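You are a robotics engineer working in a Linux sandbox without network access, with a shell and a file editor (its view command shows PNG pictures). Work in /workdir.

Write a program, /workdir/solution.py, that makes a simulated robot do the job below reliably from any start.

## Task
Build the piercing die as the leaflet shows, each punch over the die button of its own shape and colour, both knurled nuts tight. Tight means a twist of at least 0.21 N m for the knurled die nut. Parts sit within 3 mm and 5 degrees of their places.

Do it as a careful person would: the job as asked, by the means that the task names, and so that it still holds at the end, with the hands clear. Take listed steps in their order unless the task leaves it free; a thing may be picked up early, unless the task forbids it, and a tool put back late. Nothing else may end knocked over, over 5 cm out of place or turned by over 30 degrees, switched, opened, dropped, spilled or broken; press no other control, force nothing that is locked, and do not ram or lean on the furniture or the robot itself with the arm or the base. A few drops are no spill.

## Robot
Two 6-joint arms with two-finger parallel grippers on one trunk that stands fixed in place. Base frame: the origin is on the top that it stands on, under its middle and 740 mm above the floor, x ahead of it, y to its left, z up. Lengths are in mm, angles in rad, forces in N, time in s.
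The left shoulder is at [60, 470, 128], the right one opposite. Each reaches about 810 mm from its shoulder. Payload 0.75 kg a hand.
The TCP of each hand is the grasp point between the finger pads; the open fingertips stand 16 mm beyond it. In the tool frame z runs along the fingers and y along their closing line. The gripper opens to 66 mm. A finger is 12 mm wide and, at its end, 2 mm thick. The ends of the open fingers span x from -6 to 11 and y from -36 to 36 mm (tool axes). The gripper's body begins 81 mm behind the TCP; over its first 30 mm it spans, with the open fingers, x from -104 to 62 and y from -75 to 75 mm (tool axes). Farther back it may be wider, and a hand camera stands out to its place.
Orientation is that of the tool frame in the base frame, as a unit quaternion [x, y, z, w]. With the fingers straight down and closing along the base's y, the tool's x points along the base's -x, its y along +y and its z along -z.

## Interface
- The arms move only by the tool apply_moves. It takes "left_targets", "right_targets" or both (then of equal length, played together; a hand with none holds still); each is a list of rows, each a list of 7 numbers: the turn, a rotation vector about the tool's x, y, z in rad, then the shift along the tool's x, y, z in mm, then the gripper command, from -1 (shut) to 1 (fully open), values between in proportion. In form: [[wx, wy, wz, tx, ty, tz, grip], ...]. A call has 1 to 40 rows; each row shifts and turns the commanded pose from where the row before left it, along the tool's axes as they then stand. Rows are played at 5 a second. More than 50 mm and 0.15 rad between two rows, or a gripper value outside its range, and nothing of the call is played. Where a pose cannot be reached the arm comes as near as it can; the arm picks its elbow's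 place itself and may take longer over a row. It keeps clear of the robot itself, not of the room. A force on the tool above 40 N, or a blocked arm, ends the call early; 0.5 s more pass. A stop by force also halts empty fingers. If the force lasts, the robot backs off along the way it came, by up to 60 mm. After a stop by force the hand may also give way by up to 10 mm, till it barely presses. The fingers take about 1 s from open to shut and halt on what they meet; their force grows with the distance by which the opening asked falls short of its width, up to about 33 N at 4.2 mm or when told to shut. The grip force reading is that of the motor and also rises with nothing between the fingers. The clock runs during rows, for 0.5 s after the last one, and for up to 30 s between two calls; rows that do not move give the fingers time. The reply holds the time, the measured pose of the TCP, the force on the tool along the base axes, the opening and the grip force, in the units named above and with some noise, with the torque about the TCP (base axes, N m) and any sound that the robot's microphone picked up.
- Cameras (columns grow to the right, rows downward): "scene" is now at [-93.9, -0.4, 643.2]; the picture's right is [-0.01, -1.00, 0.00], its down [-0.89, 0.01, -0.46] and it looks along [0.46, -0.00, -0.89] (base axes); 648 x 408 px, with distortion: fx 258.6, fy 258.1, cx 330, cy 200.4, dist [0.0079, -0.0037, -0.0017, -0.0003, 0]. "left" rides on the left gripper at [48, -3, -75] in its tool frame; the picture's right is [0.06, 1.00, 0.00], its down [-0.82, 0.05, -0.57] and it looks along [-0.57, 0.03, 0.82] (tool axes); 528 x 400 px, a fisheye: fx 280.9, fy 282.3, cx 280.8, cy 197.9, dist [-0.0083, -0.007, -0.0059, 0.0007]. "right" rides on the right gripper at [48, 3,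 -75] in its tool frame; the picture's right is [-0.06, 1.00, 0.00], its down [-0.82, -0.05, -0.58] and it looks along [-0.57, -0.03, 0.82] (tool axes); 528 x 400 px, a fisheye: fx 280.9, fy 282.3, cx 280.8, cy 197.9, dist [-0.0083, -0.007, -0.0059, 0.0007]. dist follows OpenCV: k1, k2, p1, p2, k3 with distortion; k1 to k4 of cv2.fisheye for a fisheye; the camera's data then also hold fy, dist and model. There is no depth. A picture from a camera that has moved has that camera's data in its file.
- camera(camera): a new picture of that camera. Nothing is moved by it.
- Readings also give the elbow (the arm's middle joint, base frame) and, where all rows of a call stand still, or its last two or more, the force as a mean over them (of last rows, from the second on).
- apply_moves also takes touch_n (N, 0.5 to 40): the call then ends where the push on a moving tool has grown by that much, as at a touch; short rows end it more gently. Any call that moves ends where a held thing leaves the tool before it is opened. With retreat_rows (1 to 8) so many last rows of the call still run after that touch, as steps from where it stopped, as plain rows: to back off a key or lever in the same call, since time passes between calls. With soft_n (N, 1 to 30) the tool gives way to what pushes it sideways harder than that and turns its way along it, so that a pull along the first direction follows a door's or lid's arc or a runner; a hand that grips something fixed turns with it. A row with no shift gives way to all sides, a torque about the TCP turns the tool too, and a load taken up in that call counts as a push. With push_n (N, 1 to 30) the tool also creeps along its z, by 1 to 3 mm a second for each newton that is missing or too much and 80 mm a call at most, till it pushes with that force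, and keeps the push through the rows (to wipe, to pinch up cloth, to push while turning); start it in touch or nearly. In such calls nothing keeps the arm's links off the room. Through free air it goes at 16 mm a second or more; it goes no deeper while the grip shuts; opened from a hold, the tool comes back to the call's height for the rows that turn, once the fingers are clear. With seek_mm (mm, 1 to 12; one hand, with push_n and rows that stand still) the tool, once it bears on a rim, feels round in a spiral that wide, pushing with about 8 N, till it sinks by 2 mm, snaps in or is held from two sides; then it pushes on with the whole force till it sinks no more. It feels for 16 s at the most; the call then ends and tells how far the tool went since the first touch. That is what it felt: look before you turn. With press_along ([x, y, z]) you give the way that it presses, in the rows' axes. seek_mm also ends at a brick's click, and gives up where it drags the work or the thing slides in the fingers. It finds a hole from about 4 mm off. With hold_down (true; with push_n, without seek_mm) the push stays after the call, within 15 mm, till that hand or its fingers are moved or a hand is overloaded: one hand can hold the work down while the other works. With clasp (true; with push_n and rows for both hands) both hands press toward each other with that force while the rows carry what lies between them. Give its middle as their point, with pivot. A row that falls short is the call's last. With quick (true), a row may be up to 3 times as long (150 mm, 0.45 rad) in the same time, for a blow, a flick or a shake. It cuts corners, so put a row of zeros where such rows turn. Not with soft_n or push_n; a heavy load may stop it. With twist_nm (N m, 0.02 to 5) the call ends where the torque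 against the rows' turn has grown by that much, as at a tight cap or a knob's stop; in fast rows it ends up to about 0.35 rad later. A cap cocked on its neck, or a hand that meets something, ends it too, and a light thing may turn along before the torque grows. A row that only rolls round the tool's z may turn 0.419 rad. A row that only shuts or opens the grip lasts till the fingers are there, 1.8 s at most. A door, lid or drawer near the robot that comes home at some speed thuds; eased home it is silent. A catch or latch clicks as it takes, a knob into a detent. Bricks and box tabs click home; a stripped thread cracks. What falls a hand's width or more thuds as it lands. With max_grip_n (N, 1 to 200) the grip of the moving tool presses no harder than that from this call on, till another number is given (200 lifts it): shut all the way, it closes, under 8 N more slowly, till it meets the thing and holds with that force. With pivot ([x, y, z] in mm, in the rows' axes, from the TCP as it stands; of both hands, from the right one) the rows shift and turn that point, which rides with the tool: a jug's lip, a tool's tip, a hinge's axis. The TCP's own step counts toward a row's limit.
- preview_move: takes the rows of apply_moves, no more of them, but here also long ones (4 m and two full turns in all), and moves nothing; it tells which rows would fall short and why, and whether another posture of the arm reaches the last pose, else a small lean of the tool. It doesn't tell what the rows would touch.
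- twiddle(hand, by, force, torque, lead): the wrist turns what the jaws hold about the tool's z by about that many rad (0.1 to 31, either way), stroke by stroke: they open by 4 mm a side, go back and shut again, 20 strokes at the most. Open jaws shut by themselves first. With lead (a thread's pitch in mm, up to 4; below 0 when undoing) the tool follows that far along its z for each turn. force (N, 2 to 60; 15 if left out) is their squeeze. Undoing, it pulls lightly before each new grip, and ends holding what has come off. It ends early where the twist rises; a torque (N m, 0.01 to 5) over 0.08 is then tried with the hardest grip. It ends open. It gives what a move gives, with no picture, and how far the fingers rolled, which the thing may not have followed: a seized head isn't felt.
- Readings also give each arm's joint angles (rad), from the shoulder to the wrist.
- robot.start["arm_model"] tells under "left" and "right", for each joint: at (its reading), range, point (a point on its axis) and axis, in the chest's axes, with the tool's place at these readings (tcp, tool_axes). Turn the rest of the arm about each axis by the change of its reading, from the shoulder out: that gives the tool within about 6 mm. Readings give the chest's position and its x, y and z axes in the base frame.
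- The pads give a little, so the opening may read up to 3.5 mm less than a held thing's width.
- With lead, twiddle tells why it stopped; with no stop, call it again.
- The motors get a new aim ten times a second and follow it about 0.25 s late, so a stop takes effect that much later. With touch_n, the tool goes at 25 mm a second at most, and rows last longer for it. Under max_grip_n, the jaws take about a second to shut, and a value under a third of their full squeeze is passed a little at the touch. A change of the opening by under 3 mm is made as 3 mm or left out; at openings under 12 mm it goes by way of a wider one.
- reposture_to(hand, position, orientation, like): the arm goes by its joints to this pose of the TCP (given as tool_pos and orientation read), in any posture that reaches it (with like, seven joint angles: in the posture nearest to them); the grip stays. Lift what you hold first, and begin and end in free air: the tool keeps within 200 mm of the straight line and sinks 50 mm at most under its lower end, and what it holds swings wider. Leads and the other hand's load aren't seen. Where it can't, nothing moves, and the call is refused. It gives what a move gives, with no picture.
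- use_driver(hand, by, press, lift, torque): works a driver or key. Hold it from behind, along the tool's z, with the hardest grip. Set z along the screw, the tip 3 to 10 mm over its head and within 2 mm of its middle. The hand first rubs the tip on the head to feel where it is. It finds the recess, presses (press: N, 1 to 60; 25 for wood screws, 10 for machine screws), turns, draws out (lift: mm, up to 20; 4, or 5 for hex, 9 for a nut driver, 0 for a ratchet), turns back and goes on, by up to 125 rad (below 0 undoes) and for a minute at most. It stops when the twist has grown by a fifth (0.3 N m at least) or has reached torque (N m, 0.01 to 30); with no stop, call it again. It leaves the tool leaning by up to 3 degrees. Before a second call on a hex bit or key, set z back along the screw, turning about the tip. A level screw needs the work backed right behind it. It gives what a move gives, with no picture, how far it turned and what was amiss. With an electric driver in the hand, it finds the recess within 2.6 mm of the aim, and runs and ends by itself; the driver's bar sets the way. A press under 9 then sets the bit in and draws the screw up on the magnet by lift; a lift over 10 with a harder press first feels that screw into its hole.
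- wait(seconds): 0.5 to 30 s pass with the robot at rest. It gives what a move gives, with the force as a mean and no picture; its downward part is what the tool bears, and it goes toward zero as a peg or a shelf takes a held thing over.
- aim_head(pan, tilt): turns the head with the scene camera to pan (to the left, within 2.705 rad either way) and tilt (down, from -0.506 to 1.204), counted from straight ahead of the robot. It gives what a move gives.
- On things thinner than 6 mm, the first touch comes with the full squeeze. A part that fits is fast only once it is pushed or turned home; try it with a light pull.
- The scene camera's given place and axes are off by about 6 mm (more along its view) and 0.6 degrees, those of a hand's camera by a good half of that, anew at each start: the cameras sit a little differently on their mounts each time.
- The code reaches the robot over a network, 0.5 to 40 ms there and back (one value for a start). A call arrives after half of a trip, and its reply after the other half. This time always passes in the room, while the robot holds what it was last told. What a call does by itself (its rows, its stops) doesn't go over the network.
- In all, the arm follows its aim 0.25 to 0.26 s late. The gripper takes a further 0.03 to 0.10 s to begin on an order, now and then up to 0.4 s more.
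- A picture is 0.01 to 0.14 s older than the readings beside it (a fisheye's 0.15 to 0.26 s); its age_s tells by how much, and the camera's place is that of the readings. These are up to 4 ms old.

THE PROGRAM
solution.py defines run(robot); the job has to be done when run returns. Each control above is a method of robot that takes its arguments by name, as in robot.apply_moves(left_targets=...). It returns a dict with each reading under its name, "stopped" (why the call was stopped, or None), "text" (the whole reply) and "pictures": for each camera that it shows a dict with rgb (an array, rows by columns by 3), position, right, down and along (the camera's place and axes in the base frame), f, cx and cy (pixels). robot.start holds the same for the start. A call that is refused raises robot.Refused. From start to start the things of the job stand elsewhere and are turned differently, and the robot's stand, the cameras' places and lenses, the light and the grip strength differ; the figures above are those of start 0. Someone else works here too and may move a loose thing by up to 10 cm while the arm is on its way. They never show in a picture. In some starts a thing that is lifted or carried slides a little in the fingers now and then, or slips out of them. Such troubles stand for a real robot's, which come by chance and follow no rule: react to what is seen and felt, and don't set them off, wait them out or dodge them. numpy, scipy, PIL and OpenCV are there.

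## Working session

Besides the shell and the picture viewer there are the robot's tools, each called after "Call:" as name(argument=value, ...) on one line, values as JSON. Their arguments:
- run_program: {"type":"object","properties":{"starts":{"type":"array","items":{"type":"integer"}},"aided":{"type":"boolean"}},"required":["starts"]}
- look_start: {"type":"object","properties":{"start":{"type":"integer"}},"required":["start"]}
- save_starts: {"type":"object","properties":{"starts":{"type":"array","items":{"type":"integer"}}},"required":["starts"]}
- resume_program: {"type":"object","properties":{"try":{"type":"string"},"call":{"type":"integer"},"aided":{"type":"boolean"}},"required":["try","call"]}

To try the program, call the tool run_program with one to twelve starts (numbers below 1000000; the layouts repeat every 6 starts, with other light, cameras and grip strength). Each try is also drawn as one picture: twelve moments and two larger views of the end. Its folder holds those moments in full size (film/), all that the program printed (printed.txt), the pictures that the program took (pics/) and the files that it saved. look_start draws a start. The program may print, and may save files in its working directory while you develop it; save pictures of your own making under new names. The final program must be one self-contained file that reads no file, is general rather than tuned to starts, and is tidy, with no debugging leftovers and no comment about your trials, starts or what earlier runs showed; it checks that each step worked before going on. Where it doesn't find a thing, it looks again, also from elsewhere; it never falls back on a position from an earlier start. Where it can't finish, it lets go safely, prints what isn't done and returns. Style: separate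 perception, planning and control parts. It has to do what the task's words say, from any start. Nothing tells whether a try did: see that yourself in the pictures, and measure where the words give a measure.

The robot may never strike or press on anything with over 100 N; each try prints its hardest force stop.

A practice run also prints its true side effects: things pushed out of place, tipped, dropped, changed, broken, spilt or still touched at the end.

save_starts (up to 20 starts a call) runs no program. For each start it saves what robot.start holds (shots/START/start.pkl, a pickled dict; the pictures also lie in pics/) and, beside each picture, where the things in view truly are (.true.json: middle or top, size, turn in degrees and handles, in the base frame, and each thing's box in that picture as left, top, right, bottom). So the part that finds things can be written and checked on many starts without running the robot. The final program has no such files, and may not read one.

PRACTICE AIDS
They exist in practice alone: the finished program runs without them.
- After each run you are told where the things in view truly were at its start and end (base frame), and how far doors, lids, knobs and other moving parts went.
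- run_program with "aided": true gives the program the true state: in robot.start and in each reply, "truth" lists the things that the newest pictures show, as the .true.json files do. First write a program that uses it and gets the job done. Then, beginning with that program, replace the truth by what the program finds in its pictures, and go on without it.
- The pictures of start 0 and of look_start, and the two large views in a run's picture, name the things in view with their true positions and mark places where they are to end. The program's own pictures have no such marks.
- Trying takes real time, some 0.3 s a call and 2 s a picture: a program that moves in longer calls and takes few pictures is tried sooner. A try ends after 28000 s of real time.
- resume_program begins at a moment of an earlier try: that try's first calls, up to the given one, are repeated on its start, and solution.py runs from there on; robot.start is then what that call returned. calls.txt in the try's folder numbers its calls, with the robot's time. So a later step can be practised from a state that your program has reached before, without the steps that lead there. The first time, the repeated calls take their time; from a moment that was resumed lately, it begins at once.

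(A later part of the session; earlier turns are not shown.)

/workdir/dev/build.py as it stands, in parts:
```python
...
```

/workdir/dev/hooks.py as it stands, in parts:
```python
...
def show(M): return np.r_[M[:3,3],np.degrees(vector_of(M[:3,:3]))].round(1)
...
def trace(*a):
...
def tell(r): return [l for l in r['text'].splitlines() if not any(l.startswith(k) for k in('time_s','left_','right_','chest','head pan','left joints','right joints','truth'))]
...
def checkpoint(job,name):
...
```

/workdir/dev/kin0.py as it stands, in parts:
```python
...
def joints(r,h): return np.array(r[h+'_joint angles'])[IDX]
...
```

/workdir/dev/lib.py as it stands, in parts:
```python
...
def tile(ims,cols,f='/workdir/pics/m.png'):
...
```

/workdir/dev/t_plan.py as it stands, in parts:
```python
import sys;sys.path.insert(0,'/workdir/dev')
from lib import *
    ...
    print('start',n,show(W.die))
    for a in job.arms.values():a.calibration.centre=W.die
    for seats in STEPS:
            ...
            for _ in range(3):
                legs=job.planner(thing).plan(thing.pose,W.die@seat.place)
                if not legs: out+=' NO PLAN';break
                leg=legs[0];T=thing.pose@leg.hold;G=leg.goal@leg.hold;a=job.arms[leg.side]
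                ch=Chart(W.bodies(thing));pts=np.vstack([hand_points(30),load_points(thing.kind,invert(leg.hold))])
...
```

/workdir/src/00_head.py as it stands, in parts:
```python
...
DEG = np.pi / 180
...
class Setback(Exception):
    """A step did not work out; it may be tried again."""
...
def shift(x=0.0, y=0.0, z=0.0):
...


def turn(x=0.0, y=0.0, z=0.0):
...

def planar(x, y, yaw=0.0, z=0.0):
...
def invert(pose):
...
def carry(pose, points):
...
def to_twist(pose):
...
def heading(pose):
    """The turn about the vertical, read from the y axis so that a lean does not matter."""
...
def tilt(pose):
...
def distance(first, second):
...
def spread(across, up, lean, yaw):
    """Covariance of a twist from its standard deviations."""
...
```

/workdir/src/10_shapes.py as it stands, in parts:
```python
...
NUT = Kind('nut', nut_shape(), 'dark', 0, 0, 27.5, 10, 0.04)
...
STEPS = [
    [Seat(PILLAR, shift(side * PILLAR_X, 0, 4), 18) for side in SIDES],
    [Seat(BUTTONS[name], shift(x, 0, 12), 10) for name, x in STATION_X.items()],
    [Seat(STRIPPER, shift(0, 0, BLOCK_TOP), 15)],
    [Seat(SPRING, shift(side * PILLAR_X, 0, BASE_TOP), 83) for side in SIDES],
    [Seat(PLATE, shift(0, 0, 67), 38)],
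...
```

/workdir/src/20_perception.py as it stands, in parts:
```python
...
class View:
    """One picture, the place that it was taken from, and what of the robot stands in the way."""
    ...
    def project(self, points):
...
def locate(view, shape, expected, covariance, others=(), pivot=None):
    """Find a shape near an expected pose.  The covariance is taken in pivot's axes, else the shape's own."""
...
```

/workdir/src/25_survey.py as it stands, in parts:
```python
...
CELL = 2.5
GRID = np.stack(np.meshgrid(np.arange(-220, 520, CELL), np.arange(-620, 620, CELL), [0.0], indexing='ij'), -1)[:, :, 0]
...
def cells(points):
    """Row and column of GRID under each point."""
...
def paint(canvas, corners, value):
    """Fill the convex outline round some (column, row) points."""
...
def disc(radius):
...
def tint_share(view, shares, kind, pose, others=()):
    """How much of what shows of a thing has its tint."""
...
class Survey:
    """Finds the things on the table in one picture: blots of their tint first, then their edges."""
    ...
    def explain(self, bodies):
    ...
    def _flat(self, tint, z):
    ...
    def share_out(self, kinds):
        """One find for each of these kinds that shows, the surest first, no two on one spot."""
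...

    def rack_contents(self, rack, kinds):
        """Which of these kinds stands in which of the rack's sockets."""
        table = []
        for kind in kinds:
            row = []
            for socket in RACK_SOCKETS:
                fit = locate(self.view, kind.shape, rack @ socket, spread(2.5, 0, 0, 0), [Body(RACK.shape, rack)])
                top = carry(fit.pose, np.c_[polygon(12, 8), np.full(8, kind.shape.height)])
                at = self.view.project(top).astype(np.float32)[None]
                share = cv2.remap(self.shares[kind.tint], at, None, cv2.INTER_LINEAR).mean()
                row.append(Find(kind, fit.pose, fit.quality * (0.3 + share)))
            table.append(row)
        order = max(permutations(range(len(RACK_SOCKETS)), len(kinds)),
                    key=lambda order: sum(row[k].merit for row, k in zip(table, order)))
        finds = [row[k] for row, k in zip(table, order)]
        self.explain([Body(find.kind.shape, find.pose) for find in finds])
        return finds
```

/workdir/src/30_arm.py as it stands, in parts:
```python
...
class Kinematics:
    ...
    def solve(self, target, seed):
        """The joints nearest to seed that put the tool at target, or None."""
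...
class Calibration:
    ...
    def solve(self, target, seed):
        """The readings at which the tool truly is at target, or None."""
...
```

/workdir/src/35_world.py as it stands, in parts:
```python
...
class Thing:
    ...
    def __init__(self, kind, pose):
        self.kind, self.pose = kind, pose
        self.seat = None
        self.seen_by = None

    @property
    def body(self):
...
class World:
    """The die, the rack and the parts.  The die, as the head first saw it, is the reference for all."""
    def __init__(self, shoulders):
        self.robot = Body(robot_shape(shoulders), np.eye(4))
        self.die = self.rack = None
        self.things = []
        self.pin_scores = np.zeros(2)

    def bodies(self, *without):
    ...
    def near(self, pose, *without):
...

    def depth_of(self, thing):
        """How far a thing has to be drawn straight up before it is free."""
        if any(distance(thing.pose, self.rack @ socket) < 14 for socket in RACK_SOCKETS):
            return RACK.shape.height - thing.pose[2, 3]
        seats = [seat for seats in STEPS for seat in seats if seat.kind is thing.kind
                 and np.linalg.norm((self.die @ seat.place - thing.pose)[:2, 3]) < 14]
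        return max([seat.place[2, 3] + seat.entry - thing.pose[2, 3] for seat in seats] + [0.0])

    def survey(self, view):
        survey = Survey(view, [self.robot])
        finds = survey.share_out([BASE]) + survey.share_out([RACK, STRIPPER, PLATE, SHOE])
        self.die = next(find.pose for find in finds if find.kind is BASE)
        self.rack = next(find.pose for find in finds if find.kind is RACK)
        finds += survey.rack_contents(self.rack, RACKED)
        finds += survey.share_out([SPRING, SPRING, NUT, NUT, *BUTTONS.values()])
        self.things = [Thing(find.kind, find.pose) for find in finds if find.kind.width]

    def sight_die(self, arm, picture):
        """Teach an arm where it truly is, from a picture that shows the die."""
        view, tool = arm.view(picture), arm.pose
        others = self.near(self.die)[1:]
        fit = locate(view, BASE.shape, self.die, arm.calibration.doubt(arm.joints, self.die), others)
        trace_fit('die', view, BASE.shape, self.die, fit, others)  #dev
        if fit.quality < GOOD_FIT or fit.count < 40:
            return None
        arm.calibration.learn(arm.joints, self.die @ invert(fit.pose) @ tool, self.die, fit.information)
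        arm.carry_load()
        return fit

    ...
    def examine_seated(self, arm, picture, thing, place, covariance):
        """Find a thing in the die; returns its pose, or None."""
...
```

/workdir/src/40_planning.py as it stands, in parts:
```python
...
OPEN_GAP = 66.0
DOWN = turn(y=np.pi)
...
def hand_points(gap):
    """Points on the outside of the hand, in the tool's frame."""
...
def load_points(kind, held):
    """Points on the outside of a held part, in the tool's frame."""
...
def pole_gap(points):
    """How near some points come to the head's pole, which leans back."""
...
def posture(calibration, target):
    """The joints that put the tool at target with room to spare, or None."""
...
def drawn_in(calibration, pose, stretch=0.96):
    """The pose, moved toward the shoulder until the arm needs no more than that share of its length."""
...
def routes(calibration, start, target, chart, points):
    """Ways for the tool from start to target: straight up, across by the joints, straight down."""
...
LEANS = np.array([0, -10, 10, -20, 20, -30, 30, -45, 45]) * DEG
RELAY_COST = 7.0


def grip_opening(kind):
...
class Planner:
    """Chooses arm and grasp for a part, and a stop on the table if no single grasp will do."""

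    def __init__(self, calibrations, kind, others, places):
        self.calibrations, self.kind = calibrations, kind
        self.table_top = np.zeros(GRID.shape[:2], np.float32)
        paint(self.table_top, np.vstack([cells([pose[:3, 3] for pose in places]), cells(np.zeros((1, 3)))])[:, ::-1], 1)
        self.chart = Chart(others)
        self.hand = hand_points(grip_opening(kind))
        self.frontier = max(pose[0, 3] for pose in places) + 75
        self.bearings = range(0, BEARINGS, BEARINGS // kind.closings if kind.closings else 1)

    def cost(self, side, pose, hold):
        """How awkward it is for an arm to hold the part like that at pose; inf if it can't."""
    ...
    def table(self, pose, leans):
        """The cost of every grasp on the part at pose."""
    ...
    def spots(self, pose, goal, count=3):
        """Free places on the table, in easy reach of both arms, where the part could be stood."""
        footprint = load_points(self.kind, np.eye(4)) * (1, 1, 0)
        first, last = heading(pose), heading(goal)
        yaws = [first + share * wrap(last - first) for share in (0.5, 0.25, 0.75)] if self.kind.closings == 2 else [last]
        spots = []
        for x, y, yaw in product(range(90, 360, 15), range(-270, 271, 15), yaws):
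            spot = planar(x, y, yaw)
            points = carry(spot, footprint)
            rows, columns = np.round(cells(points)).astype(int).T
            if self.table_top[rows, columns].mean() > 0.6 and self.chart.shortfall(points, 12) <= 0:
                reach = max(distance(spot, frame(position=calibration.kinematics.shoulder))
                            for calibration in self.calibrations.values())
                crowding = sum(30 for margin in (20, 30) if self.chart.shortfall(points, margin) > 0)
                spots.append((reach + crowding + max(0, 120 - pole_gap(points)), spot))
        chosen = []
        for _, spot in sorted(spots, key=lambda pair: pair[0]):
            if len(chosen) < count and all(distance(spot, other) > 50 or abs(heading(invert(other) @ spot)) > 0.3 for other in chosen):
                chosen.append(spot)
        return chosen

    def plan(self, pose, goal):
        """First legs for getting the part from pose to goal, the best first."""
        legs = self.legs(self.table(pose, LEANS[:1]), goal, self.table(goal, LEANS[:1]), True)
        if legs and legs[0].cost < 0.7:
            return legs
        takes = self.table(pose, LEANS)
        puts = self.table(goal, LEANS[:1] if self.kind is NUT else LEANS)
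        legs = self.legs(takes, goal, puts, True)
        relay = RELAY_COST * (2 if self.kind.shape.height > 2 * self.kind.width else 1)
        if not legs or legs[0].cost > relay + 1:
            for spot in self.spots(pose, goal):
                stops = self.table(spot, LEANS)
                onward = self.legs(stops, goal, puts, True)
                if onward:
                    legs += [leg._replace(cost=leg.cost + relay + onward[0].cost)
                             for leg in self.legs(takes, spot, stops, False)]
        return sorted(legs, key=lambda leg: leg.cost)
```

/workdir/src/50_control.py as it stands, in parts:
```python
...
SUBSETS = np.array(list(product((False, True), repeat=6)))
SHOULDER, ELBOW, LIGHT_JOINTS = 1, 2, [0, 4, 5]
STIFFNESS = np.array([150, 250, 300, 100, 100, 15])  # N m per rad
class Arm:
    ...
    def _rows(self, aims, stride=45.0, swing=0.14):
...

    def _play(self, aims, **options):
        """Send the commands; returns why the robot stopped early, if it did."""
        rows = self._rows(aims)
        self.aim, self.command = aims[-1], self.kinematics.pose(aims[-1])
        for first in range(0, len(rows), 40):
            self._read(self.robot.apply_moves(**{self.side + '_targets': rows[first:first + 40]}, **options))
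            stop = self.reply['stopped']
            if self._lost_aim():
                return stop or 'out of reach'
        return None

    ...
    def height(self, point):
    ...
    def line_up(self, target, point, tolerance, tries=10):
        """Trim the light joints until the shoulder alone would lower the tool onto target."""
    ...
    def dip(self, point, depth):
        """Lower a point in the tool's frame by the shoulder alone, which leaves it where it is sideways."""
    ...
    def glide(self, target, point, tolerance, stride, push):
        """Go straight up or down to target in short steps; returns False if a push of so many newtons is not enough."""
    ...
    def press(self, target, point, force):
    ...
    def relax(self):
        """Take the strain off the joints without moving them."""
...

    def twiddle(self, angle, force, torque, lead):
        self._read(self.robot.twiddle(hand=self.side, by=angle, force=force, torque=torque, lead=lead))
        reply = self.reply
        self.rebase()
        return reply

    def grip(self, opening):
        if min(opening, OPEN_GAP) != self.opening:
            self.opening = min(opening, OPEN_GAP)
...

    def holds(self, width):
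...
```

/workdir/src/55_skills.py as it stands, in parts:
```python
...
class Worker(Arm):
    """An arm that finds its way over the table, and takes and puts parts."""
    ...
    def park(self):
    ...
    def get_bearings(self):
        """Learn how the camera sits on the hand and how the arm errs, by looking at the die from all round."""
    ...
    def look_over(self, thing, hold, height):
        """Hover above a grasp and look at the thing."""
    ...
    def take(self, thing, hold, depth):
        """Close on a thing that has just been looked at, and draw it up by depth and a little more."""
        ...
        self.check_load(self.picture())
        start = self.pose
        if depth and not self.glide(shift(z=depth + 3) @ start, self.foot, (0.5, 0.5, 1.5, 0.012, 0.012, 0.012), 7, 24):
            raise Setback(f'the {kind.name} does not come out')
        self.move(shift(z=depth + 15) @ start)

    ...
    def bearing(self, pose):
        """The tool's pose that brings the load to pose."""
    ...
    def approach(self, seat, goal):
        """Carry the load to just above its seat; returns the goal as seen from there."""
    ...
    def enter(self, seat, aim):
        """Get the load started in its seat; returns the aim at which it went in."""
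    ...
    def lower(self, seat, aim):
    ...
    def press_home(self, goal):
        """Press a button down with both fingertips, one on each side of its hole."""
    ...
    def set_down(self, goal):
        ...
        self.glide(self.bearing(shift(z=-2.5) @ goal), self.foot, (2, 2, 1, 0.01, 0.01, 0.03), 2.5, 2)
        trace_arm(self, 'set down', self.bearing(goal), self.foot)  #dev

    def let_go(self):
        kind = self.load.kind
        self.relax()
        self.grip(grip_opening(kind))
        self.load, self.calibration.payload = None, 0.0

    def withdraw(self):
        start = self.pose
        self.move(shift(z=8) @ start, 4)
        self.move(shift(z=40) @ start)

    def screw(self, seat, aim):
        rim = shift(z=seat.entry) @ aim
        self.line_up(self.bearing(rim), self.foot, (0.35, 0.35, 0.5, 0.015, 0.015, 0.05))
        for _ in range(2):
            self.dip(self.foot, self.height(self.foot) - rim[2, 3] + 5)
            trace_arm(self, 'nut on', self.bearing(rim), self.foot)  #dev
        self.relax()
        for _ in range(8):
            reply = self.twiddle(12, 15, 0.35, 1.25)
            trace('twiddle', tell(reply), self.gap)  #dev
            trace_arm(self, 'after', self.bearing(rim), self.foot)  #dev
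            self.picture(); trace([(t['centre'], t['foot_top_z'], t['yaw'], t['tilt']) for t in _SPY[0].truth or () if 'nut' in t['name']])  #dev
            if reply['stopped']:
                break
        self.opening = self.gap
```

```bash
cd /workdir && python3 - <<'E'
import re
def sub(f,a,b,n=1):
    s=open(f).read();assert a in s,(f,a);open(f,'w').write(s.replace(a,b,n))
# planner: known table, passable legs
sub('src/35_world.py',"        self.things = []\n","        self.things, self.places = [], []\n")
sub('src/35_world.py',"for find in finds if find.kind.width]\n","for find in finds if find.kind.width]\n        self.places = [find.pose for find in finds]\n")
sub('src/40_planning.py','''    def plan(self, pose, goal):
        """First legs for getting the part from pose to goal, the best first."""
''','''    def passable(self, leg, pose, start, rise):
        """Whether there is a way from start to the part and on to the leg's goal."""
        calibration = self.calibrations[leg.side]
        loaded = np.vstack([hand_points(round(self.kind.width)), load_points(self.kind, invert(leg.hold))])
        hover = drawn_in(calibration, shift(z=HOVER) @ pose @ leg.hold, 0.975)
        return all(next(routes(calibration, first, last, self.chart, points), None) for first, last, points in (
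            (start, hover, hand_points(66)), (hover, shift(z=rise) @ leg.goal @ leg.hold, loaded)))

    def choose(self, pose, goal, starts, rise, shunned=()):
        """The best leg that can be travelled and is unlike the shunned ones, or None."""
        def like(leg, others):
            return sum(leg.side == other.side and leg.final == other.final
                       and np.linalg.norm(to_twist(invert(leg.hold) @ other.hold)[3:]) < 0.45 for other in others)
        barred = []
        for leg in sorted(self.plan(pose, goal), key=lambda leg: leg.cost + 3 * like(leg, shunned)):
            if len(barred) < 8 and not like(leg, barred):
                if self.passable(leg, pose, starts[leg.side], rise if leg.final else 25):
                    return leg
                barred.append(leg)
        return None

    def plan(self, pose, goal):
        """First legs for getting the part from pose to goal, the best first."""
''')
sub('src/40_planning.py',"legs[0].cost > relay + 1:","legs[0].cost > relay - 2:")
sub('src/40_planning.py',"RELAY_COST = 7.0\n","RELAY_COST = 7.0\nHOVER = 70\n")
# arm: roll
sub('src/50_control.py','''    def _play(self, aims, **options):
        """Send the commands; returns why the robot stopped early, if it did."""
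        rows = self._rows(aims)
        self.aim, self.command = aims[-1], self.kinematics.pose(aims[-1])
        for first''','''    def _play(self, aims):
        rows = self._rows(aims)
        self.aim, self.command = aims[-1], self.kinematics.pose(aims[-1])
        return self._send(rows)

    def _send(self, rows, **options):
        """Play some rows; returns why the robot stopped early, if it did."""
        for first''')
s=open('src/50_control.py').read()
i=s.index("    def twiddle(");j=s.index("    def grip(")
s=s[:i]+'''    def roll(self, angle, pace, **options):
        """Turn the hand about its own axis, clockwise seen from behind; returns why the robot stopped early."""
        count, grip = int(np.ceil(abs(angle) / pace)), 2 * self.opening / OPEN_GAP - 1
        self.command = self.command @ turn(z=angle)
        self.aim = self.kinematics.solve(self.command, self.aim - angle * (np.arange(6) == ROLL))
        return self._send([[0, 0, float(angle / count), 0, 0, 0, grip]] * count, **options)

    def roll_room(self, sense):
        """How far the hand can roll clockwise (sense 1) or back (-1)."""
        pose, points, room = self.pose, hand_points(round(self.gap)), 0.0
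        while abs(self.joints[ROLL] - sense * room) < 2.7 and pole_gap(carry(pose @ turn(z=sense * (room + 0.1)), points)) > 14:
            room += 0.1
        return room

    @property
    def twist(self):
        """The torque, in N m, with which the hand turns clockwise."""
        return float(np.dot(self.reply[self.side + '_wrist_torque'], -self.pose[:3, 2]))

'''+s[j:]
s=s.replace("SHOULDER, ELBOW, LIGHT_JOINTS = 1, 2, [0, 4, 5]","SHOULDER, ELBOW, ROLL, LIGHT_JOINTS = 1, 2, 5, [0, 4, 5]")
open('src/50_control.py','w').write(s)
s=open('src/55_skills.py').read()
i=s.index("    def screw(")
s=s[:i]+'''    def screw(self, seat, aim):
        rim, foot = shift(z=seat.entry) @ aim, self.foot
        def note(tag):  #dev
            trace(tag, (carry(self.pose, foot) - aim[:3, 3]).round(1), 'roll', self.joints[5].round(2), 'lag', round((self.aim - self.joints)[5] * 1e3), 'twist', round(self.twist, 2), 'F', np.round(self.reply[self.side + '_force']).astype(int), self.gap, self.reply['stopped'] or '', [l for l in tell(self.reply) if 'stops so far' not in l and 'stopped' not in l] or '')  #dev
        def truth():  #dev
            self.picture(); trace('   T', [(t['centre'], t['foot_top_z'], t['yaw'], t['tilt']) for t in _SPY[0].truth or () if 'nut' in t['name'] and abs(t['centre'][1] - aim[1, 3]) < 30])  #dev
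        self.line_up(self.bearing(rim), foot, (0.35, 0.35, 0.5, 0.015, 0.015, 0.05))
        note('lined up')  #dev
        for _ in range(2):
            self.dip(foot, self.height(foot) - rim[2, 3] + 5)
            note('dip')  #dev
        truth()  #dev
        self.press(self.bearing(rim), foot, 4)
        note('pressed')  #dev
        truth()  #dev
        careful = seat.place[0, 3] > 0
        for stroke in range(16):
            if stroke:
                self.relax()
                self.grip(grip_opening(NUT))
            room = self.roll_room(1)
            back = min(self.roll_room(-1), 4.4 - room)
            if back > 0.1:
                self.roll(-back, 0.4)
            note('back')  #dev
            self.grip(0)
            if stroke < 2:
                axis = shift(*(rim[:3, 3] - carry(self.pose, foot))) @ self.pose
                self.press(axis, foot, 3)
            total = min(4.4, self.roll_room(1))
            for _ in range(2):
                stop = self.roll(total / 2, 0.2, twist_nm=0.3) if careful else self.roll(total / 2, 0.4)
                note('turned')  #dev
                if stop or abs(self.twist) > 0.22:
                    break
            truth()  #dev
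            if stop or abs(self.twist) > 0.22:
                for _ in range(4):
                    self.roll(0.03, 0.03)
                    note('more')  #dev
                truth()  #dev
                break
'''
open('src/55_skills.py','w').write(s)
E
cat > src/60_job.py <<'E'

# ====================================================================== job

class Job:
    def __init__(self, robot):
        self.robot = robot
        self.arms = {side: Worker(robot, side) for side in ('left', 'right')}
        self.world = World([arm.kinematics.shoulder for arm in self.arms.values()])
        self.current = None
        for arm in self.arms.values():
            arm.world = self.world

    def use(self, side):
        for arm in self.arms.values():
            if arm.side != side:
                arm.park()
        return self.arms.get(side)

    def scene(self):
        self.use(None)
        return View(self.robot.camera(camera='scene')['pictures']['scene'])

    def prepare(self):
        self.world.survey(self.scene())
        for side in self.arms:
            self.use(side).get_bearings()

    def planner(self, thing):
        calibrations = {side: arm.calibration for side, arm in self.arms.items()}
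        return Planner(calibrations, thing.kind, self.world.bodies(thing), self.world.places)

    def leg_for(self, thing, seat):
        starts = {side: arm.pose for side, arm in self.arms.items()}
        return self.planner(thing).choose(thing.pose, self.world.die @ seat.place, starts, seat.entry + 20, thing.shunned)

    def next_pair(self, seats):
        """The part and the seat to do next: the easiest of the pairing that is easiest in all."""
        kind = seats[0].kind
        seats = [seat for seat in seats if seat.kind is kind]
        things = [thing for thing in self.world.things if thing.kind is kind and not thing.seat]
        if len(seats) == 1:
            return things[0], seats[0]
        legs = [[self.leg_for(thing, seat) for thing in things] for seat in seats]
        costs = [[leg.cost if leg else 99 for leg in row] for row in legs]
        trace('costs', np.round(costs, 1).tolist())  #dev
        order = min(permutations(range(len(things))), key=lambda order: sum(row[k] for row, k in zip(costs, order)))
        row = min(range(len(seats)), key=lambda row: costs[row][order[row]])
        return things[order[row]], seats[row]

    def fetch(self, thing, seat):
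        """Pick a thing up with the arm and the grasp that suit its seat; returns the leg begun."""
        for _ in range(4):
            leg, before = self.leg_for(thing, seat), thing.pose
            if not leg:
                raise Setback(f'no grasp takes the {thing.kind.name} to its place')
            self.current = thing, leg
            trace('leg', thing.kind.name, leg.side, 'final' if leg.final else show(leg.goal), round(leg.cost, 1), show(thing.pose @ leg.hold @ DOWN))  #dev
            arm = self.use(leg.side)
            arm.look_over(thing, leg.hold, HOVER)
            change = to_twist(invert(before) @ thing.pose)
            if np.linalg.norm(change[:3]) < 4 and abs(change[5]) < 0.12:
                break
        arm.take(thing, leg.hold, self.world.depth_of(thing))
        return leg

    def fit(self, thing, seat):
        world = self.world
        while True:
            leg = self.fetch(thing, seat)
            arm = self.arms[leg.side]
            if leg.final:
                break
            arm.set_down(leg.goal)
        aim = arm.approach(seat, leg.goal)
        if seat.kind is NUT:
            arm.screw(seat, aim)
        else:
            arm.lower(seat, arm.enter(seat, aim))
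        arm.let_go()
        if seat.kind.closings == 4:
            arm.press_home(aim)
        arm.withdraw()
        thing.pose = aim
        picture = arm.picture()
        world.sight_die(arm, picture)
        world.examine_seated(arm, picture, thing, aim, spread(0.6, 3, 0.02, 0.04 * bool(seat.kind.turns)))
        thing.seat = seat

    def recover(self):
        """Get the hands empty and clear, and see afresh where everything is."""
        for arm in self.arms.values():
            if arm.load and arm.holds(arm.load.kind.width):
                arm.draw_out(self.world.depth_of(arm.load))
                arm.set_down(self.planner(arm.load).resting_place(arm.side, arm.load.pose, invert(arm.held)))
            elif not arm.parked:
                arm.let_go()
                arm.withdraw()
        self.world.resurvey(self.scene())

    def build(self):
        setbacks = 0
        for seats in STEPS:
            while self.world.vacant(seats):
                checkpoint(self, self.world.vacant(seats)[0].kind.name)  #dev
                try:
                    self.fit(*self.next_pair(self.world.vacant(seats)))
                except Setback as setback:
                    print(setback)
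                    trace('SETBACK', setback)  #dev
                    setbacks += 1
                    if setbacks > 5:
                        raise
                    if self.current:
                        self.current[0].shunned.append(self.current[1])
                    self.recover()
        self.use(None)


def run(robot):
    job = Job(robot)
    job.prepare()
    job.build()
E
python3 - <<'E'
def sub(f,a,b,n=1):
    s=open(f).read();assert a in s,(f,a);open(f,'w').write(s.replace(a,b,n))
import os;os.chdir('/workdir')
sub('src/35_world.py',"        self.seen_by = None\n","        self.seen_by = None\n        self.shunned = []\n")
sub('src/35_world.py',"    def depth_of(",'''    def vacant(self, seats):
        return [seat for seat in seats if not any(thing.seat is seat for thing in self.things)]

    def depth_of(''')
sub('src/35_world.py',"    def sight_die(",'''    def resurvey(self, view):
        """Find the loose things again."""
        loose = [thing for thing in self.things if not thing.seat]
        survey = Survey(view, self.bodies(*loose))
        missing = [thing for thing in loose if not survey.confirms(thing.kind, thing.pose, self.near(thing.pose, thing))]
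        survey.explain([thing.body for thing in loose if thing not in missing])
        trace('missing', [thing.kind.name for thing in missing])  #dev
        for find in survey.share_out([thing.kind for thing in missing]):
            thing = min((thing for thing in missing if thing.kind is find.kind), key=lambda thing: distance(thing.pose, find.pose))
            missing.remove(thing)
            thing.pose, thing.seen_by = find.pose, None
            trace('found', thing.kind.name, show(find.pose), round(find.merit, 2))  #dev

    def sight_die(''')
sub('src/25_survey.py',"    def rack_contents(",'''    def confirms(self, kind, pose, others):
        """Whether a thing of that kind shows at about that pose."""
        fit = locate(self.view, kind.shape, pose, spread(2, 0, 0, 0.02 * bool(kind.turns)), others)
        share = tint_share(self.view, self.shares, kind, fit.pose, others)
        trace('confirms', kind.name, round(fit.quality, 2), round(share, 2))  #dev
        return fit.quality > 0.4 and share > 0.2

    def rack_contents(''')
sub('src/40_planning.py',"    def passable(",'''    def resting_place(self, side, pose, hold):
        """Where an arm can stand the part that it holds."""
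        spots = [spot @ turn(z=spin) for spot in self.spots(pose, pose, 8) for spin in np.arange(12) * np.pi / 6]
        spot = min(spots, key=lambda spot: self.cost(side, spot, hold), default=None)
        if spot is None or np.isinf(self.cost(side, spot, hold)):
            raise Setback(f'there is no room to put the {self.kind.name} down')
        return spot

    def passable(''')
sub('src/55_skills.py','''        start = self.pose
        if depth and not self.glide(shift(z=depth + 3) @ start, self.foot, (0.5, 0.5, 1.5, 0.012, 0.012, 0.012), 7, 24):
            raise Setback(f'the {kind.name} does not come out')
''','''        self.draw_out(depth)

    def draw_out(self, depth):
        start = self.pose
        if depth and not self.glide(shift(z=depth + 3) @ start, self.foot, (0.5, 0.5, 1.5, 0.012, 0.012, 0.012), 7, 24):
            raise Setback(f'the {self.load.kind.name} does not come out')
''')
sub('src/55_skills.py','''self.bearing(goal), self.foot)  #dev

    def let_go(self):
        kind = self.load.kind
        self.relax()
        self.grip(grip_opening(kind))
''','''self.bearing(goal), self.foot)  #dev
        thing = self.load
        self.let_go()
        self.withdraw()
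        thing.pose, thing.seen_by = goal, None

    def let_go(self):
        self.relax()
        if self.load:
            self.grip(grip_opening(self.load.kind))
''')
sub('dev/t_plan.py',"""                legs=job.planner(thing).plan(thing.pose,W.die@seat.place)
                if not legs: out+=' NO PLAN';break
                leg=legs[0];""","""                leg=job.leg_for(thing,seat)
                if not leg: out+=' NO PLAN';break
                """)
sub('dev/t_plan.py',"    for a in job.arms.values():a.calibration.centre=W.die","    for a in job.arms.values():a.calibration.centre=W.die;a.joints=posture(a.calibration,planar(300,380*a.sign,0,260)@DOWN)")
E
(python3 dev/t_plan.py 0,1,2 > /tmp/a.txt 2>&1 & python3 dev/t_plan.py 3,4,5 > /tmp/b.txt 2>&1; wait); cat /tmp/a.txt /tmp/b.txt | sed 's/ route [0-9]*//g; s/ lean 0//g; s/\. /_/g' | awk '/start|RELAY|NO PLAN|lean|Error|line|None/ || $0 ~ /\| [lr] ([3-9]|[1-9][0-9])\./'
```

```text
start 0 [140.36  48.51  -0_    0_    0_   89.92]
  pillar    1s | r 4.7 at [  68_-260.] yaw 90->75 lean 20
  cross but 0s | r 1.7 at [ 173_-303.] yaw 90->90 lean 10
  stripper  0s | r 0.7 at [ 288_-171.] yaw 91->90 lean 10
  spring    2s | l 1.1 at [338_ 40.] yaw -60->-75 lean 10
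  round pun 1s | r 0.5 at [  67_-179.] yaw 90->90 lean 10
  diamond p 1s | r 0.8 at [  68_-140.] yaw 90->90 lean 10
  cross pun 1s | r 2.7 at [  68_-219.] yaw 90->90 lean 20
start 1 [136.9   52.42  -0_    0_    0_   89.94]
  pillar    1s | r 5.0 at [  63_-256.] yaw 90->90 lean 20
  cross but 0s | r 1.8 at [ 157_-303.] yaw 62->90 lean 10
  stripper  0s | r 0.8 at [ 271_-152.] yaw 85->90 lean 10
  round pun 1s | r 0.6 at [  64_-177.] yaw 90->90 lean 10
  diamond p 1s | r 1.0 at [  65_-138.] yaw 75->75 lean 10
  cross pun 1s | r 2.9 at [  64_-218.] yaw 90->90 lean 20
start 2 [167.78  -5.47   0_    0_   -0_  -89.57]
  pillar    1s | l 2.5 at [236_355.] yaw -29->-75 lean 20
  spring    1s | r 2.6 at [ 76_109.] yaw 90->75 lean 10
  cross pun 1s | l 1.3 at [237_276.] yaw -74->-75 lean 10
  nut       1s | r 3.7 at [  56_-317.] yaw 120->90
start 3 [158.63   8.26   0_    0_   -0_  -90.43]
  pillar    1s | l 2.1 at [233_364.] yaw -31->-75 lean 20
  spring    1s | l 2.7 at [71_87.] yaw -75->-75 lean 20
  cross pun 1s | l 0.8 at [231_286.] yaw -76->-75 lean 10
  nut       2s | r 10.9 at [ 43_-92.] yaw 60->135 lean 10 RELAY | l 0.7 at [255_  0.] yaw -30->-75
start 4 [153.05  47.23  -0_   -0_    0_  -90.02]
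  pillar    1s | l 0.7 at [223_399.] yaw -60->-75 lean 10
  spring    1s | l 1.2 at [ 45_148.] yaw -90->-75 lean 10
  punch pla 0s | r 0.7 at [ 106_-223.] yaw 100->90 lean 10
  top shoe  0s | r 1.0 at [ 220_-262.] yaw 100->90 lean 10
  nut       1s NO PLAN
start 5 [163.08 -43.58   0_    0_    0_  -90.25]
  pillar    1s | l 4.5 at [234_310.] yaw -45->-75 lean 20
  cross but 0s | l 1.7 at [176_171.] yaw -33->-90 lean 10
  stripper  0s | l 0.7 at [ 38_201.] yaw -76->-90 lean 10
  spring    3s | r 5.7 at [ 47_-71.] yaw 75->75 lean 20
  round pun 1s | l 0.5 at [234_190.] yaw -60->-90 lean 10
  diamond p 1s | l 0.8 at [233_148.] yaw -75->-75 lean 10
  cross pun 1s | l 2.8 at [234_232.] yaw -75->-75 lean 20
```

```bash
cd /workdir && grep -A17 'start 4' /tmp/b.txt | tail -4; cat > /tmp/t.py <<'E'
import sys;sys.path.insert(0,'/workdir/dev')
from lib import *
class R:
    class Refused(Exception):pass
n=4
r=R();r.start=pickle.load(open(f'/workdir/shots/{n}/start.pkl','rb'));job=Job(r);W=job.world;W.survey(View(r.start['pictures']['scene']))
if (n%6<2)!=(heading(W.die)>0):W.die=W.die@turn(z=np.pi)
for a in job.arms.values():a.calibration.centre=W.die;a.joints=posture(a.calibration,planar(300,380*a.sign,0,260)@DOWN)
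for seats in STEPS[:-1]:
    for seat in seats:
        t=next(t for t in W.things if t.kind is seat.kind and not t.seat);t.seat=seat;t.pose=W.die@seat.place
for t in W.things:
    if t.kind is NUT:
        P=job.planner(t);print(show(t.pose),{s:min([c for g,c in P.table(t.pose,LEANS).items() if g[0]==s],default=99) for s in('left','right')})
        for seat in STEPS[-1]:
            g=W.die@seat.place;print('  ',show(g),{s:min([c for g,c in P.table(g,LEANS[:1]).items() if g[0]==s],default=99) for s in('left','right')},len(P.plan(t.pose,g)))
        for sp in P.spots(t.pose,g): print('   spot',show(sp),{s:min([c for g,c in P.table(sp,LEANS[:1]).items() if g[0]==s],default=99) for s in('left','right')})
E
python3 /tmp/t.py
```

```text
  nut       5s | r 0.0 at [ -31. -174.] yaw 105->75 lean 0 route 27
  nut       1s NO PLAN
start 5 [163.08 -43.58   0.     0.     0.   -90.25]
  pillar    3s | l 0.0 at [234. 272.] yaw -60->-75 lean 0 route 16
[-11.84 -92.54   0.     0.     0.    -0.01] {'left': 99, 'right': np.float64(3.1940399051433497)}
   [153.07 105.23 101.    -0.     0.   -90.02] {'left': np.float64(3.408084187983914e-06), 'right': 99} 0
   [153.04 -10.77 101.    -0.     0.   -90.02] {'left': np.float64(0.5143305276375554), 'right': np.float64(0.03862806756241227)} 102
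   spot [ 135.   -105.      0.      0.      0.    -90.02] {'left': 99, 'right': np.float64(0.4064843504529162)}
   spot [ 195.   -105.      0.      0.      0.    -90.02] {'left': 99, 'right': np.float64(0.058929056145601344)}
   spot [  90.   -135.      0.      0.      0.    -90.02] {'left': 99, 'right': np.float64(0.00024326684434600827)}
[ -30.64 -174.3     0.      0.      0.     -0.01] {'left': np.float64(8.988711647163862), 'right': np.float64(3.584217221487555e-05)}
   [153.07 105.23 101.    -0.     0.   -90.02] {'left': np.float64(3.408084187983914e-06), 'right': 99} 0
   [153.04 -10.77 101.    -0.     0.   -90.02] {'left': np.float64(0.5143305276375554), 'right': np.float64(0.03862806756241227)} 23
   spot [ 135.   -105.      0.      0.      0.    -90.02] {'left': 99, 'right': np.float64(0.4064843504529162)}
   spot [ 195.   -105.      0.      0.      0.    -90.02] {'left': 99, 'right': np.float64(0.058929056145601344)}
   spot [  90.   -135.      0.      0.      0.    -90.02] {'left': 99, 'right': np.float64(0.00024326684434600827)}
```

```bash
cd /workdir && python3 - <<'E'
def sub(f,a,b,n=1):
    s=open(f).read();assert a in s,(f,a);open(f,'w').write(s.replace(a,b,n))
sub('src/25_survey.py',"    def confirms(",'''    def table_top(self, places):
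        """The cells of GRID, among and round these places, that show table or things already explained."""
        among = np.zeros(GRID.shape[:2], np.uint8)
        paint(among, cells([np.zeros(3), *(pose[:3, 3] for pose in places)])[:, ::-1], 1)
        return (cv2.dilate(among, disc(70 / CELL)) > 0) & (cv2.blur(self._flat('thing', 0), (7, 7)) < 0.4)

    def confirms(''')
sub('src/35_world.py',"        self.things, self.places = [], []\n","        self.things = []\n        self.table_top = None\n")
sub('src/35_world.py',"        self.places = [find.pose for find in finds]\n","        self.table_top = survey.table_top([find.pose for find in finds])\n")
sub('src/40_planning.py','''others, places):
        self.calibrations, self.kind = calibrations, kind
        self.table_top = np.zeros(GRID.shape[:2], np.float32)
        paint(self.table_top, np.vstack([cells([pose[:3, 3] for pose in places]), cells(np.zeros((1, 3)))])[:, ::-1], 1)
''','''others, table_top):
        self.calibrations, self.kind, self.table_top = calibrations, kind, table_top
''')
sub('src/40_planning.py',"max(pose[0, 3] for pose in places) + 75","GRID[table_top][:, 0].max() + 20")
sub('src/40_planning.py',".mean() > 0.6 and",".mean() > 0.95 and")
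sub('src/60_job.py',"self.world.places","self.world.table_top")
E
cat > /tmp/t2.py <<'E'
import sys;sys.path.insert(0,'/workdir/dev')
from lib import *
class R:
    class Refused(Exception):pass
ims=[]
for n in range(6,12):
    r=R();r.start=pickle.load(open(f'/workdir/shots/{n}/start.pkl','rb'));job=Job(r);W=job.world;v=View(r.start['pictures']['scene']);W.survey(v)
    im=v.picture['rgb'].copy()
    for u in v.project(GRID[::4,::4][W.table_top[::4,::4]]).round().astype(int):
        if 0<=u[0]<648 and 0<=u[1]<408: im[u[1],u[0]]=(255,0,255)
    ims.append(im);print(GRID[W.table_top][:,0].max())
tile(ims,2)
E
python3 /tmp/t2.py; python3 dev/t_plan.py 4 | tail -3
```

```text
397.5
415.0
345.0
350.0
317.5
352.5
  top shoe  0s | r 0.9 at [ 220. -262.] yaw 100->90 lean 10 route 24
  nut       6s | r 0.0 at [ -31. -174.] yaw 105->75 lean 0 route 27
  nut       3s | r 16.0 at [-12. -93.] yaw 90->75 lean 30 route 21 RELAY | l 3.0 at [255. -60.] yaw -150->-75 lean 0 route 22
```

View /workdir/pics/m.png

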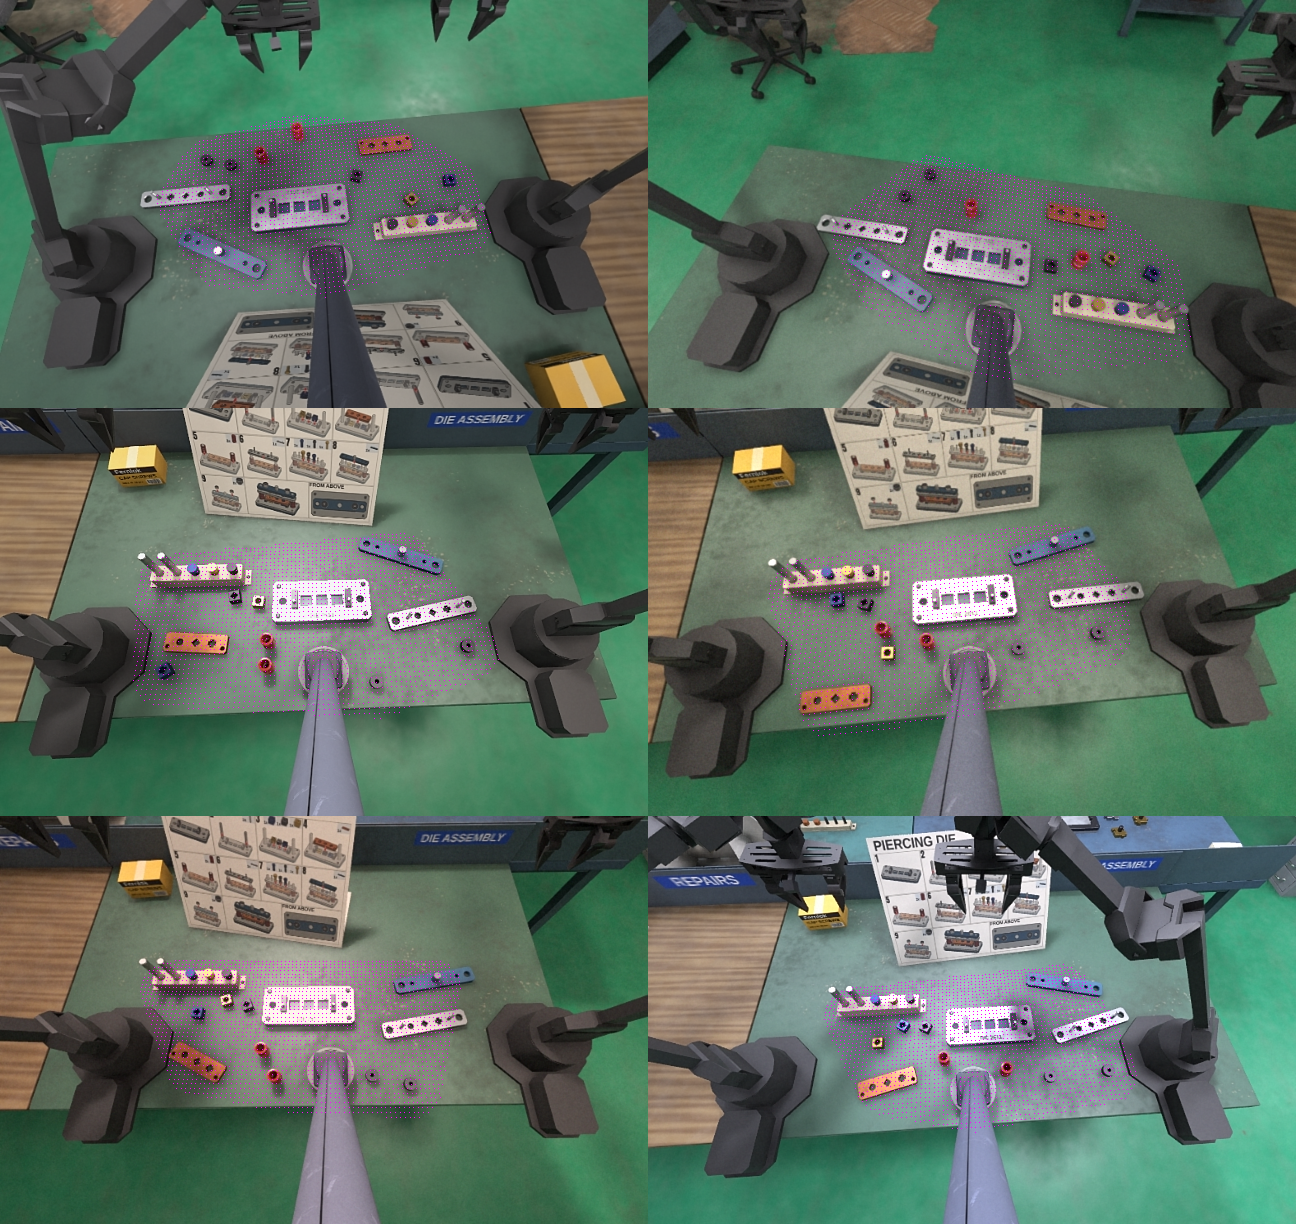

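```bash
cd /workdir && cat >> /tmp/t.py <<'E'
print('----')
for t in W.things:
    if t.kind is NUT:
        P=job.planner(t)
        for seat in STEPS[-1]:
            g=W.die@seat.place
            for leg in P.plan(t.pose,g)[:4]:
                c=job.arms[leg.side].calibration;T=t.pose@leg.hold;hover=drawn_in(c,shift(z=70)@T,.975)
                loaded=np.vstack([hand_points(28),load_points(NUT,invert(leg.hold))])
                print(show(t.pose)[:2],show(g)[:2],leg.side,round(leg.cost,1),leg.final,round(heading(T)/DEG),round(180-tilt(T)/DEG),bool(next(routes(c,job.arms[leg.side].pose,hover,P.chart,hand_points(66)),None)),bool(next(routes(c,hover,shift(z=32)@leg.goal@leg.hold,P.chart,loaded),None)),round(pole_gap(carry(hover,hand_points(66)))))
E
python3 /tmp/t.py | sed -n '/----/,$p'
```

```text
----
[-11.84 -92.54] [153.07 105.23] right 15.9 False -90 10 True True 19
[-11.84 -92.54] [153.07 105.23] right 15.9 False -60 10 True True 19
[-11.84 -92.54] [153.07 105.23] right 16.0 False 90 30 True True 28
[-11.84 -92.54] [153.07 105.23] right 16.3 False -90 10 True True 19
[-11.84 -92.54] [153.04 -10.77] right 13.3 False 90 30 True True 28
[-11.84 -92.54] [153.04 -10.77] right 13.5 False -90 10 True True 19
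[-11.84 -92.54] [153.04 -10.77] right 13.5 False -60 10 True True 19
[-11.84 -92.54] [153.04 -10.77] right 13.7 False 105 30 True True 22
[ -30.64 -174.3 ] [153.07 105.23] right 10.3 False 105 0 True True 43
[ -30.64 -174.3 ] [153.07 105.23] right 10.3 False 120 0 True True 46
[ -30.64 -174.3 ] [153.07 105.23] right 10.3 False 90 0 True True 47
[ -30.64 -174.3 ] [153.07 105.23] right 10.3 False 135 0 True True 57
[ -30.64 -174.3 ] [153.04 -10.77] right 0.0 True 105 0 True True 43
[ -30.64 -174.3 ] [153.04 -10.77] right 0.0 True 120 0 True True 46
[ -30.64 -174.3 ] [153.04 -10.77] right 0.0 True 90 0 True True 47
[ -30.64 -174.3 ] [153.04 -10.77] right 0.0 True 135 0 True True 57
```

```bash
cd /workdir && python3 dev/build.py dev
```

```text
(no output)
```

Call:
run_program(starts=[0,2], aided=true)

```text
start 0: the program ran to its end; ended at 446 s after 327 calls; force stops 1, the hardest at 40 N; side effects: pd die cross is still touched; picture: runs/016_start0/film.png
truly, at the start (base frame, mm): die pillar middle [70.0, -305.0, 56.0], turned 90.0 degrees; die pillar middle [70.0, -267.0, 56.0], turned 90.0 degrees; round die button middle [134.0, -205.0, 10.0], turned 123.0 degrees; diamond die button middle [208.0, -89.0, 10.0], turned 66.0 degrees; cross die button middle [173.0, -305.0, 10.0], turned 85.0 degrees; bronze stripper middle [289.0, -172.0, 5.0], turned 91.0 degrees; pillar spring middle [338.0, 41.0, 23.0], turned 91.0 degrees; pillar spring middle [279.0, 132.0, 23.0], turned 81.0 degrees; punch plate middle [198.0, 310.0, 23.0], turned 90.0 degrees; round piercing punch middle [70.0, -185.0, 30.0], turned 90.0 degrees; diamond piercing punch middle [70.0, -143.0, 30.0], turned 90.0 degrees; cross piercing punch middle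 [70.0, -227.0, 30.0], turned 90.0 degrees; top shoe middle [55.0, 223.0, 17.0], turned 61.0 degrees; knurled die nut middle [268.0, 208.0, 10.0], turned -95.0 degrees; knurled die nut middle [286.0, 266.0, 10.0], turned -121.0 degrees
truly, at the end (base frame, mm): die pillar middle [140.0, -35.0, 55.0], turned 75.0 degrees; die pillar middle [145.0, 69.0, 30.0], turned 90.0 degrees; round die button middle [140.0, 16.0, 22.0], turned 180.0 degrees; diamond die button middle [140.0, 50.0, 23.0], turned 0.0 degrees; cross die button middle [135.0, -106.0, 32.0], turned 90.0 degrees; bronze stripper middle [289.0, -172.0, 5.0], turned 91.0 degrees; pillar spring middle [338.0, 41.0, 23.0], turned 91.0 degrees; pillar spring middle [279.0, 132.0, 23.0], turned 81.0 degrees; punch plate middle [198.0, 310.0, 23.0], turned 90.0 degrees; round piercing punch middle [70.0, -185.0, 30.0], turned 90.0 degrees; diamond piercing punch middle [70.0, -143.0, 30.0], turned 90.0 degrees; cross piercing punch middle [70.0, -227.0, 30.0], turned 90.0 degrees; top shoe middle [55.0, 223.0, 17.0], turned 61.0 degrees; knurled die nut middle [268.0, 208.0, 10.0], turned -95.0 degrees; knurled die nut middle [286.0, 266.0, 10.0], turned -121.0 degrees; leaflet middle [-174.0, -18.0, 133.0], turned 88.0 degrees
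the cross button does not go in
oad.pose, invert(arm.held)))
    ~~~~~~~~~~~~^^^^^^^^^^^^^^^^^^^^^^^^^^^^^^^^^^^^^^^^^^^^^^^^^^^^^^^^^^^^^^^^^^^^^^^^^^^^^^^^^
  File "solution.py", line 1939, in set_down
    self.check_load(self.picture())
    ~~~~~~~~~~~~~~~^^^^^^^^^^^^^^^^
  File "solution.py", line 1861, in check_load
    raise Setback(f'the {self.load.kind.name} has slipped')
<run_path>.Setback: the cross button has slipped

END 327 467s

start 2: the program ran to its end; ended at 425 s after 331 calls; force stops 1, the hardest at 40 N; side effects: none; picture: runs/016_start2/film.png
truly, at the start (base frame, mm): die pillar middle [230.0, 355.0, 56.0], turned -90.0 degrees; die pillar middle [230.0, 317.0, 56.0], turned -90.0 degrees; round die button middle [163.0, 139.0, 10.0], turned -96.0 degrees; diamond die button middle [177.0, 193.0, 10.0], turned -79.0 degrees; cross die button middle [18.0, 322.0, 10.0], turned -57.0 degrees; bronze stripper middle [75.0, 268.0, 5.0], turned -95.0 degrees; pillar spring middle [69.0, 114.0, 23.0], turned -97.0 degrees; pillar spring middle [18.0, 115.0, 23.0], turned -87.0 degrees; punch plate middle [126.0, -244.0, 23.0], turned -78.0 degrees; round piercing punch middle [230.0, 235.0, 30.0], turned -90.0 degrees; diamond piercing punch middle [230.0, 193.0, 30.0], turned -90.0 degrees; cross piercing punch middle [230.0, 277.0, 30.0], turned -90.0 degrees; top shoe middle [277.0, -192.0, 17.0], turned -112.0 degrees; knurled die nut middle [-20.0, -106.0, 10.0], turned 52.0 degrees; knurled die nut middle [48.0, -305.0, 10.0], turned 84.0 degrees; leaflet middle [485.0, 66.0, 133.0], turned -96.0 degrees
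truly, at the end (base frame, mm): die pillar middle [160.0, -85.0, 55.0], turned -131.0 degrees; die pillar middle [160.0, 85.0, 55.0], turned -107.0 degrees; round die button middle [160.0, 34.0, 23.0], turned -90.0 degrees; diamond die button middle [160.0, 0.0, 22.0], turned -180.0 degrees; cross die button middle [18.0, 322.0, 10.0], turned -57.0 degrees; bronze stripper middle [75.0, 268.0, 5.0], turned -95.0 degrees; pillar spring middle [69.0, 114.0, 23.0], turned -97.0 degrees; pillar spring middle [18.0, 115.0, 23.0], turned -87.0 degrees; punch plate middle [126.0, -244.0, 23.0], turned -78.0 degrees; round piercing punch middle [230.0, 235.0, 30.0], turned -90.0 degrees; diamond piercing punch middle [230.0, 193.0, 30.0], turned -90.0 degrees; cross piercing punch middle [230.0, 277.0, 30.0], turned -90.0 degrees; top shoe middle [277.0, -192.0, 17.0], turned -112.0 degrees; knurled die nut middle [-20.0, -106.0, 10.0], turned 52.0 degrees; knurled die nut middle [48.0, -305.0, 10.0], turned 84.0 degrees; leaflet middle [485.0, 66.0, 133.0], turned -96.0 degrees
the left arm was stopped: out of reach
the left arm was stopped: out of reach
  self._drive([np.array([np.interp(at, range(count + 1), column) for column in zip(*postures)]) for at in stations])
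    ~~~~~~~~~~~^^^^^^^^^^^^^^^^^^^^^^^^^^^^^^^^^^^^^^^^^^^^^^^^^^^^^^^^^^^^^^^^^^^^^^^^^^^^^^^^^^^^^^^^^^^^^^^^^^^^^^^
  File "solution.py", line 1609, in _drive
    raise Setback(f'the {self.side} arm was stopped: {stop}')
<run_path>.Setback: the left arm was stopped: out of reach

END 331 423s
```

```bash
cd /workdir && ls runs | tail -3
```

```text
015_start3
016_start0
016_start2
```

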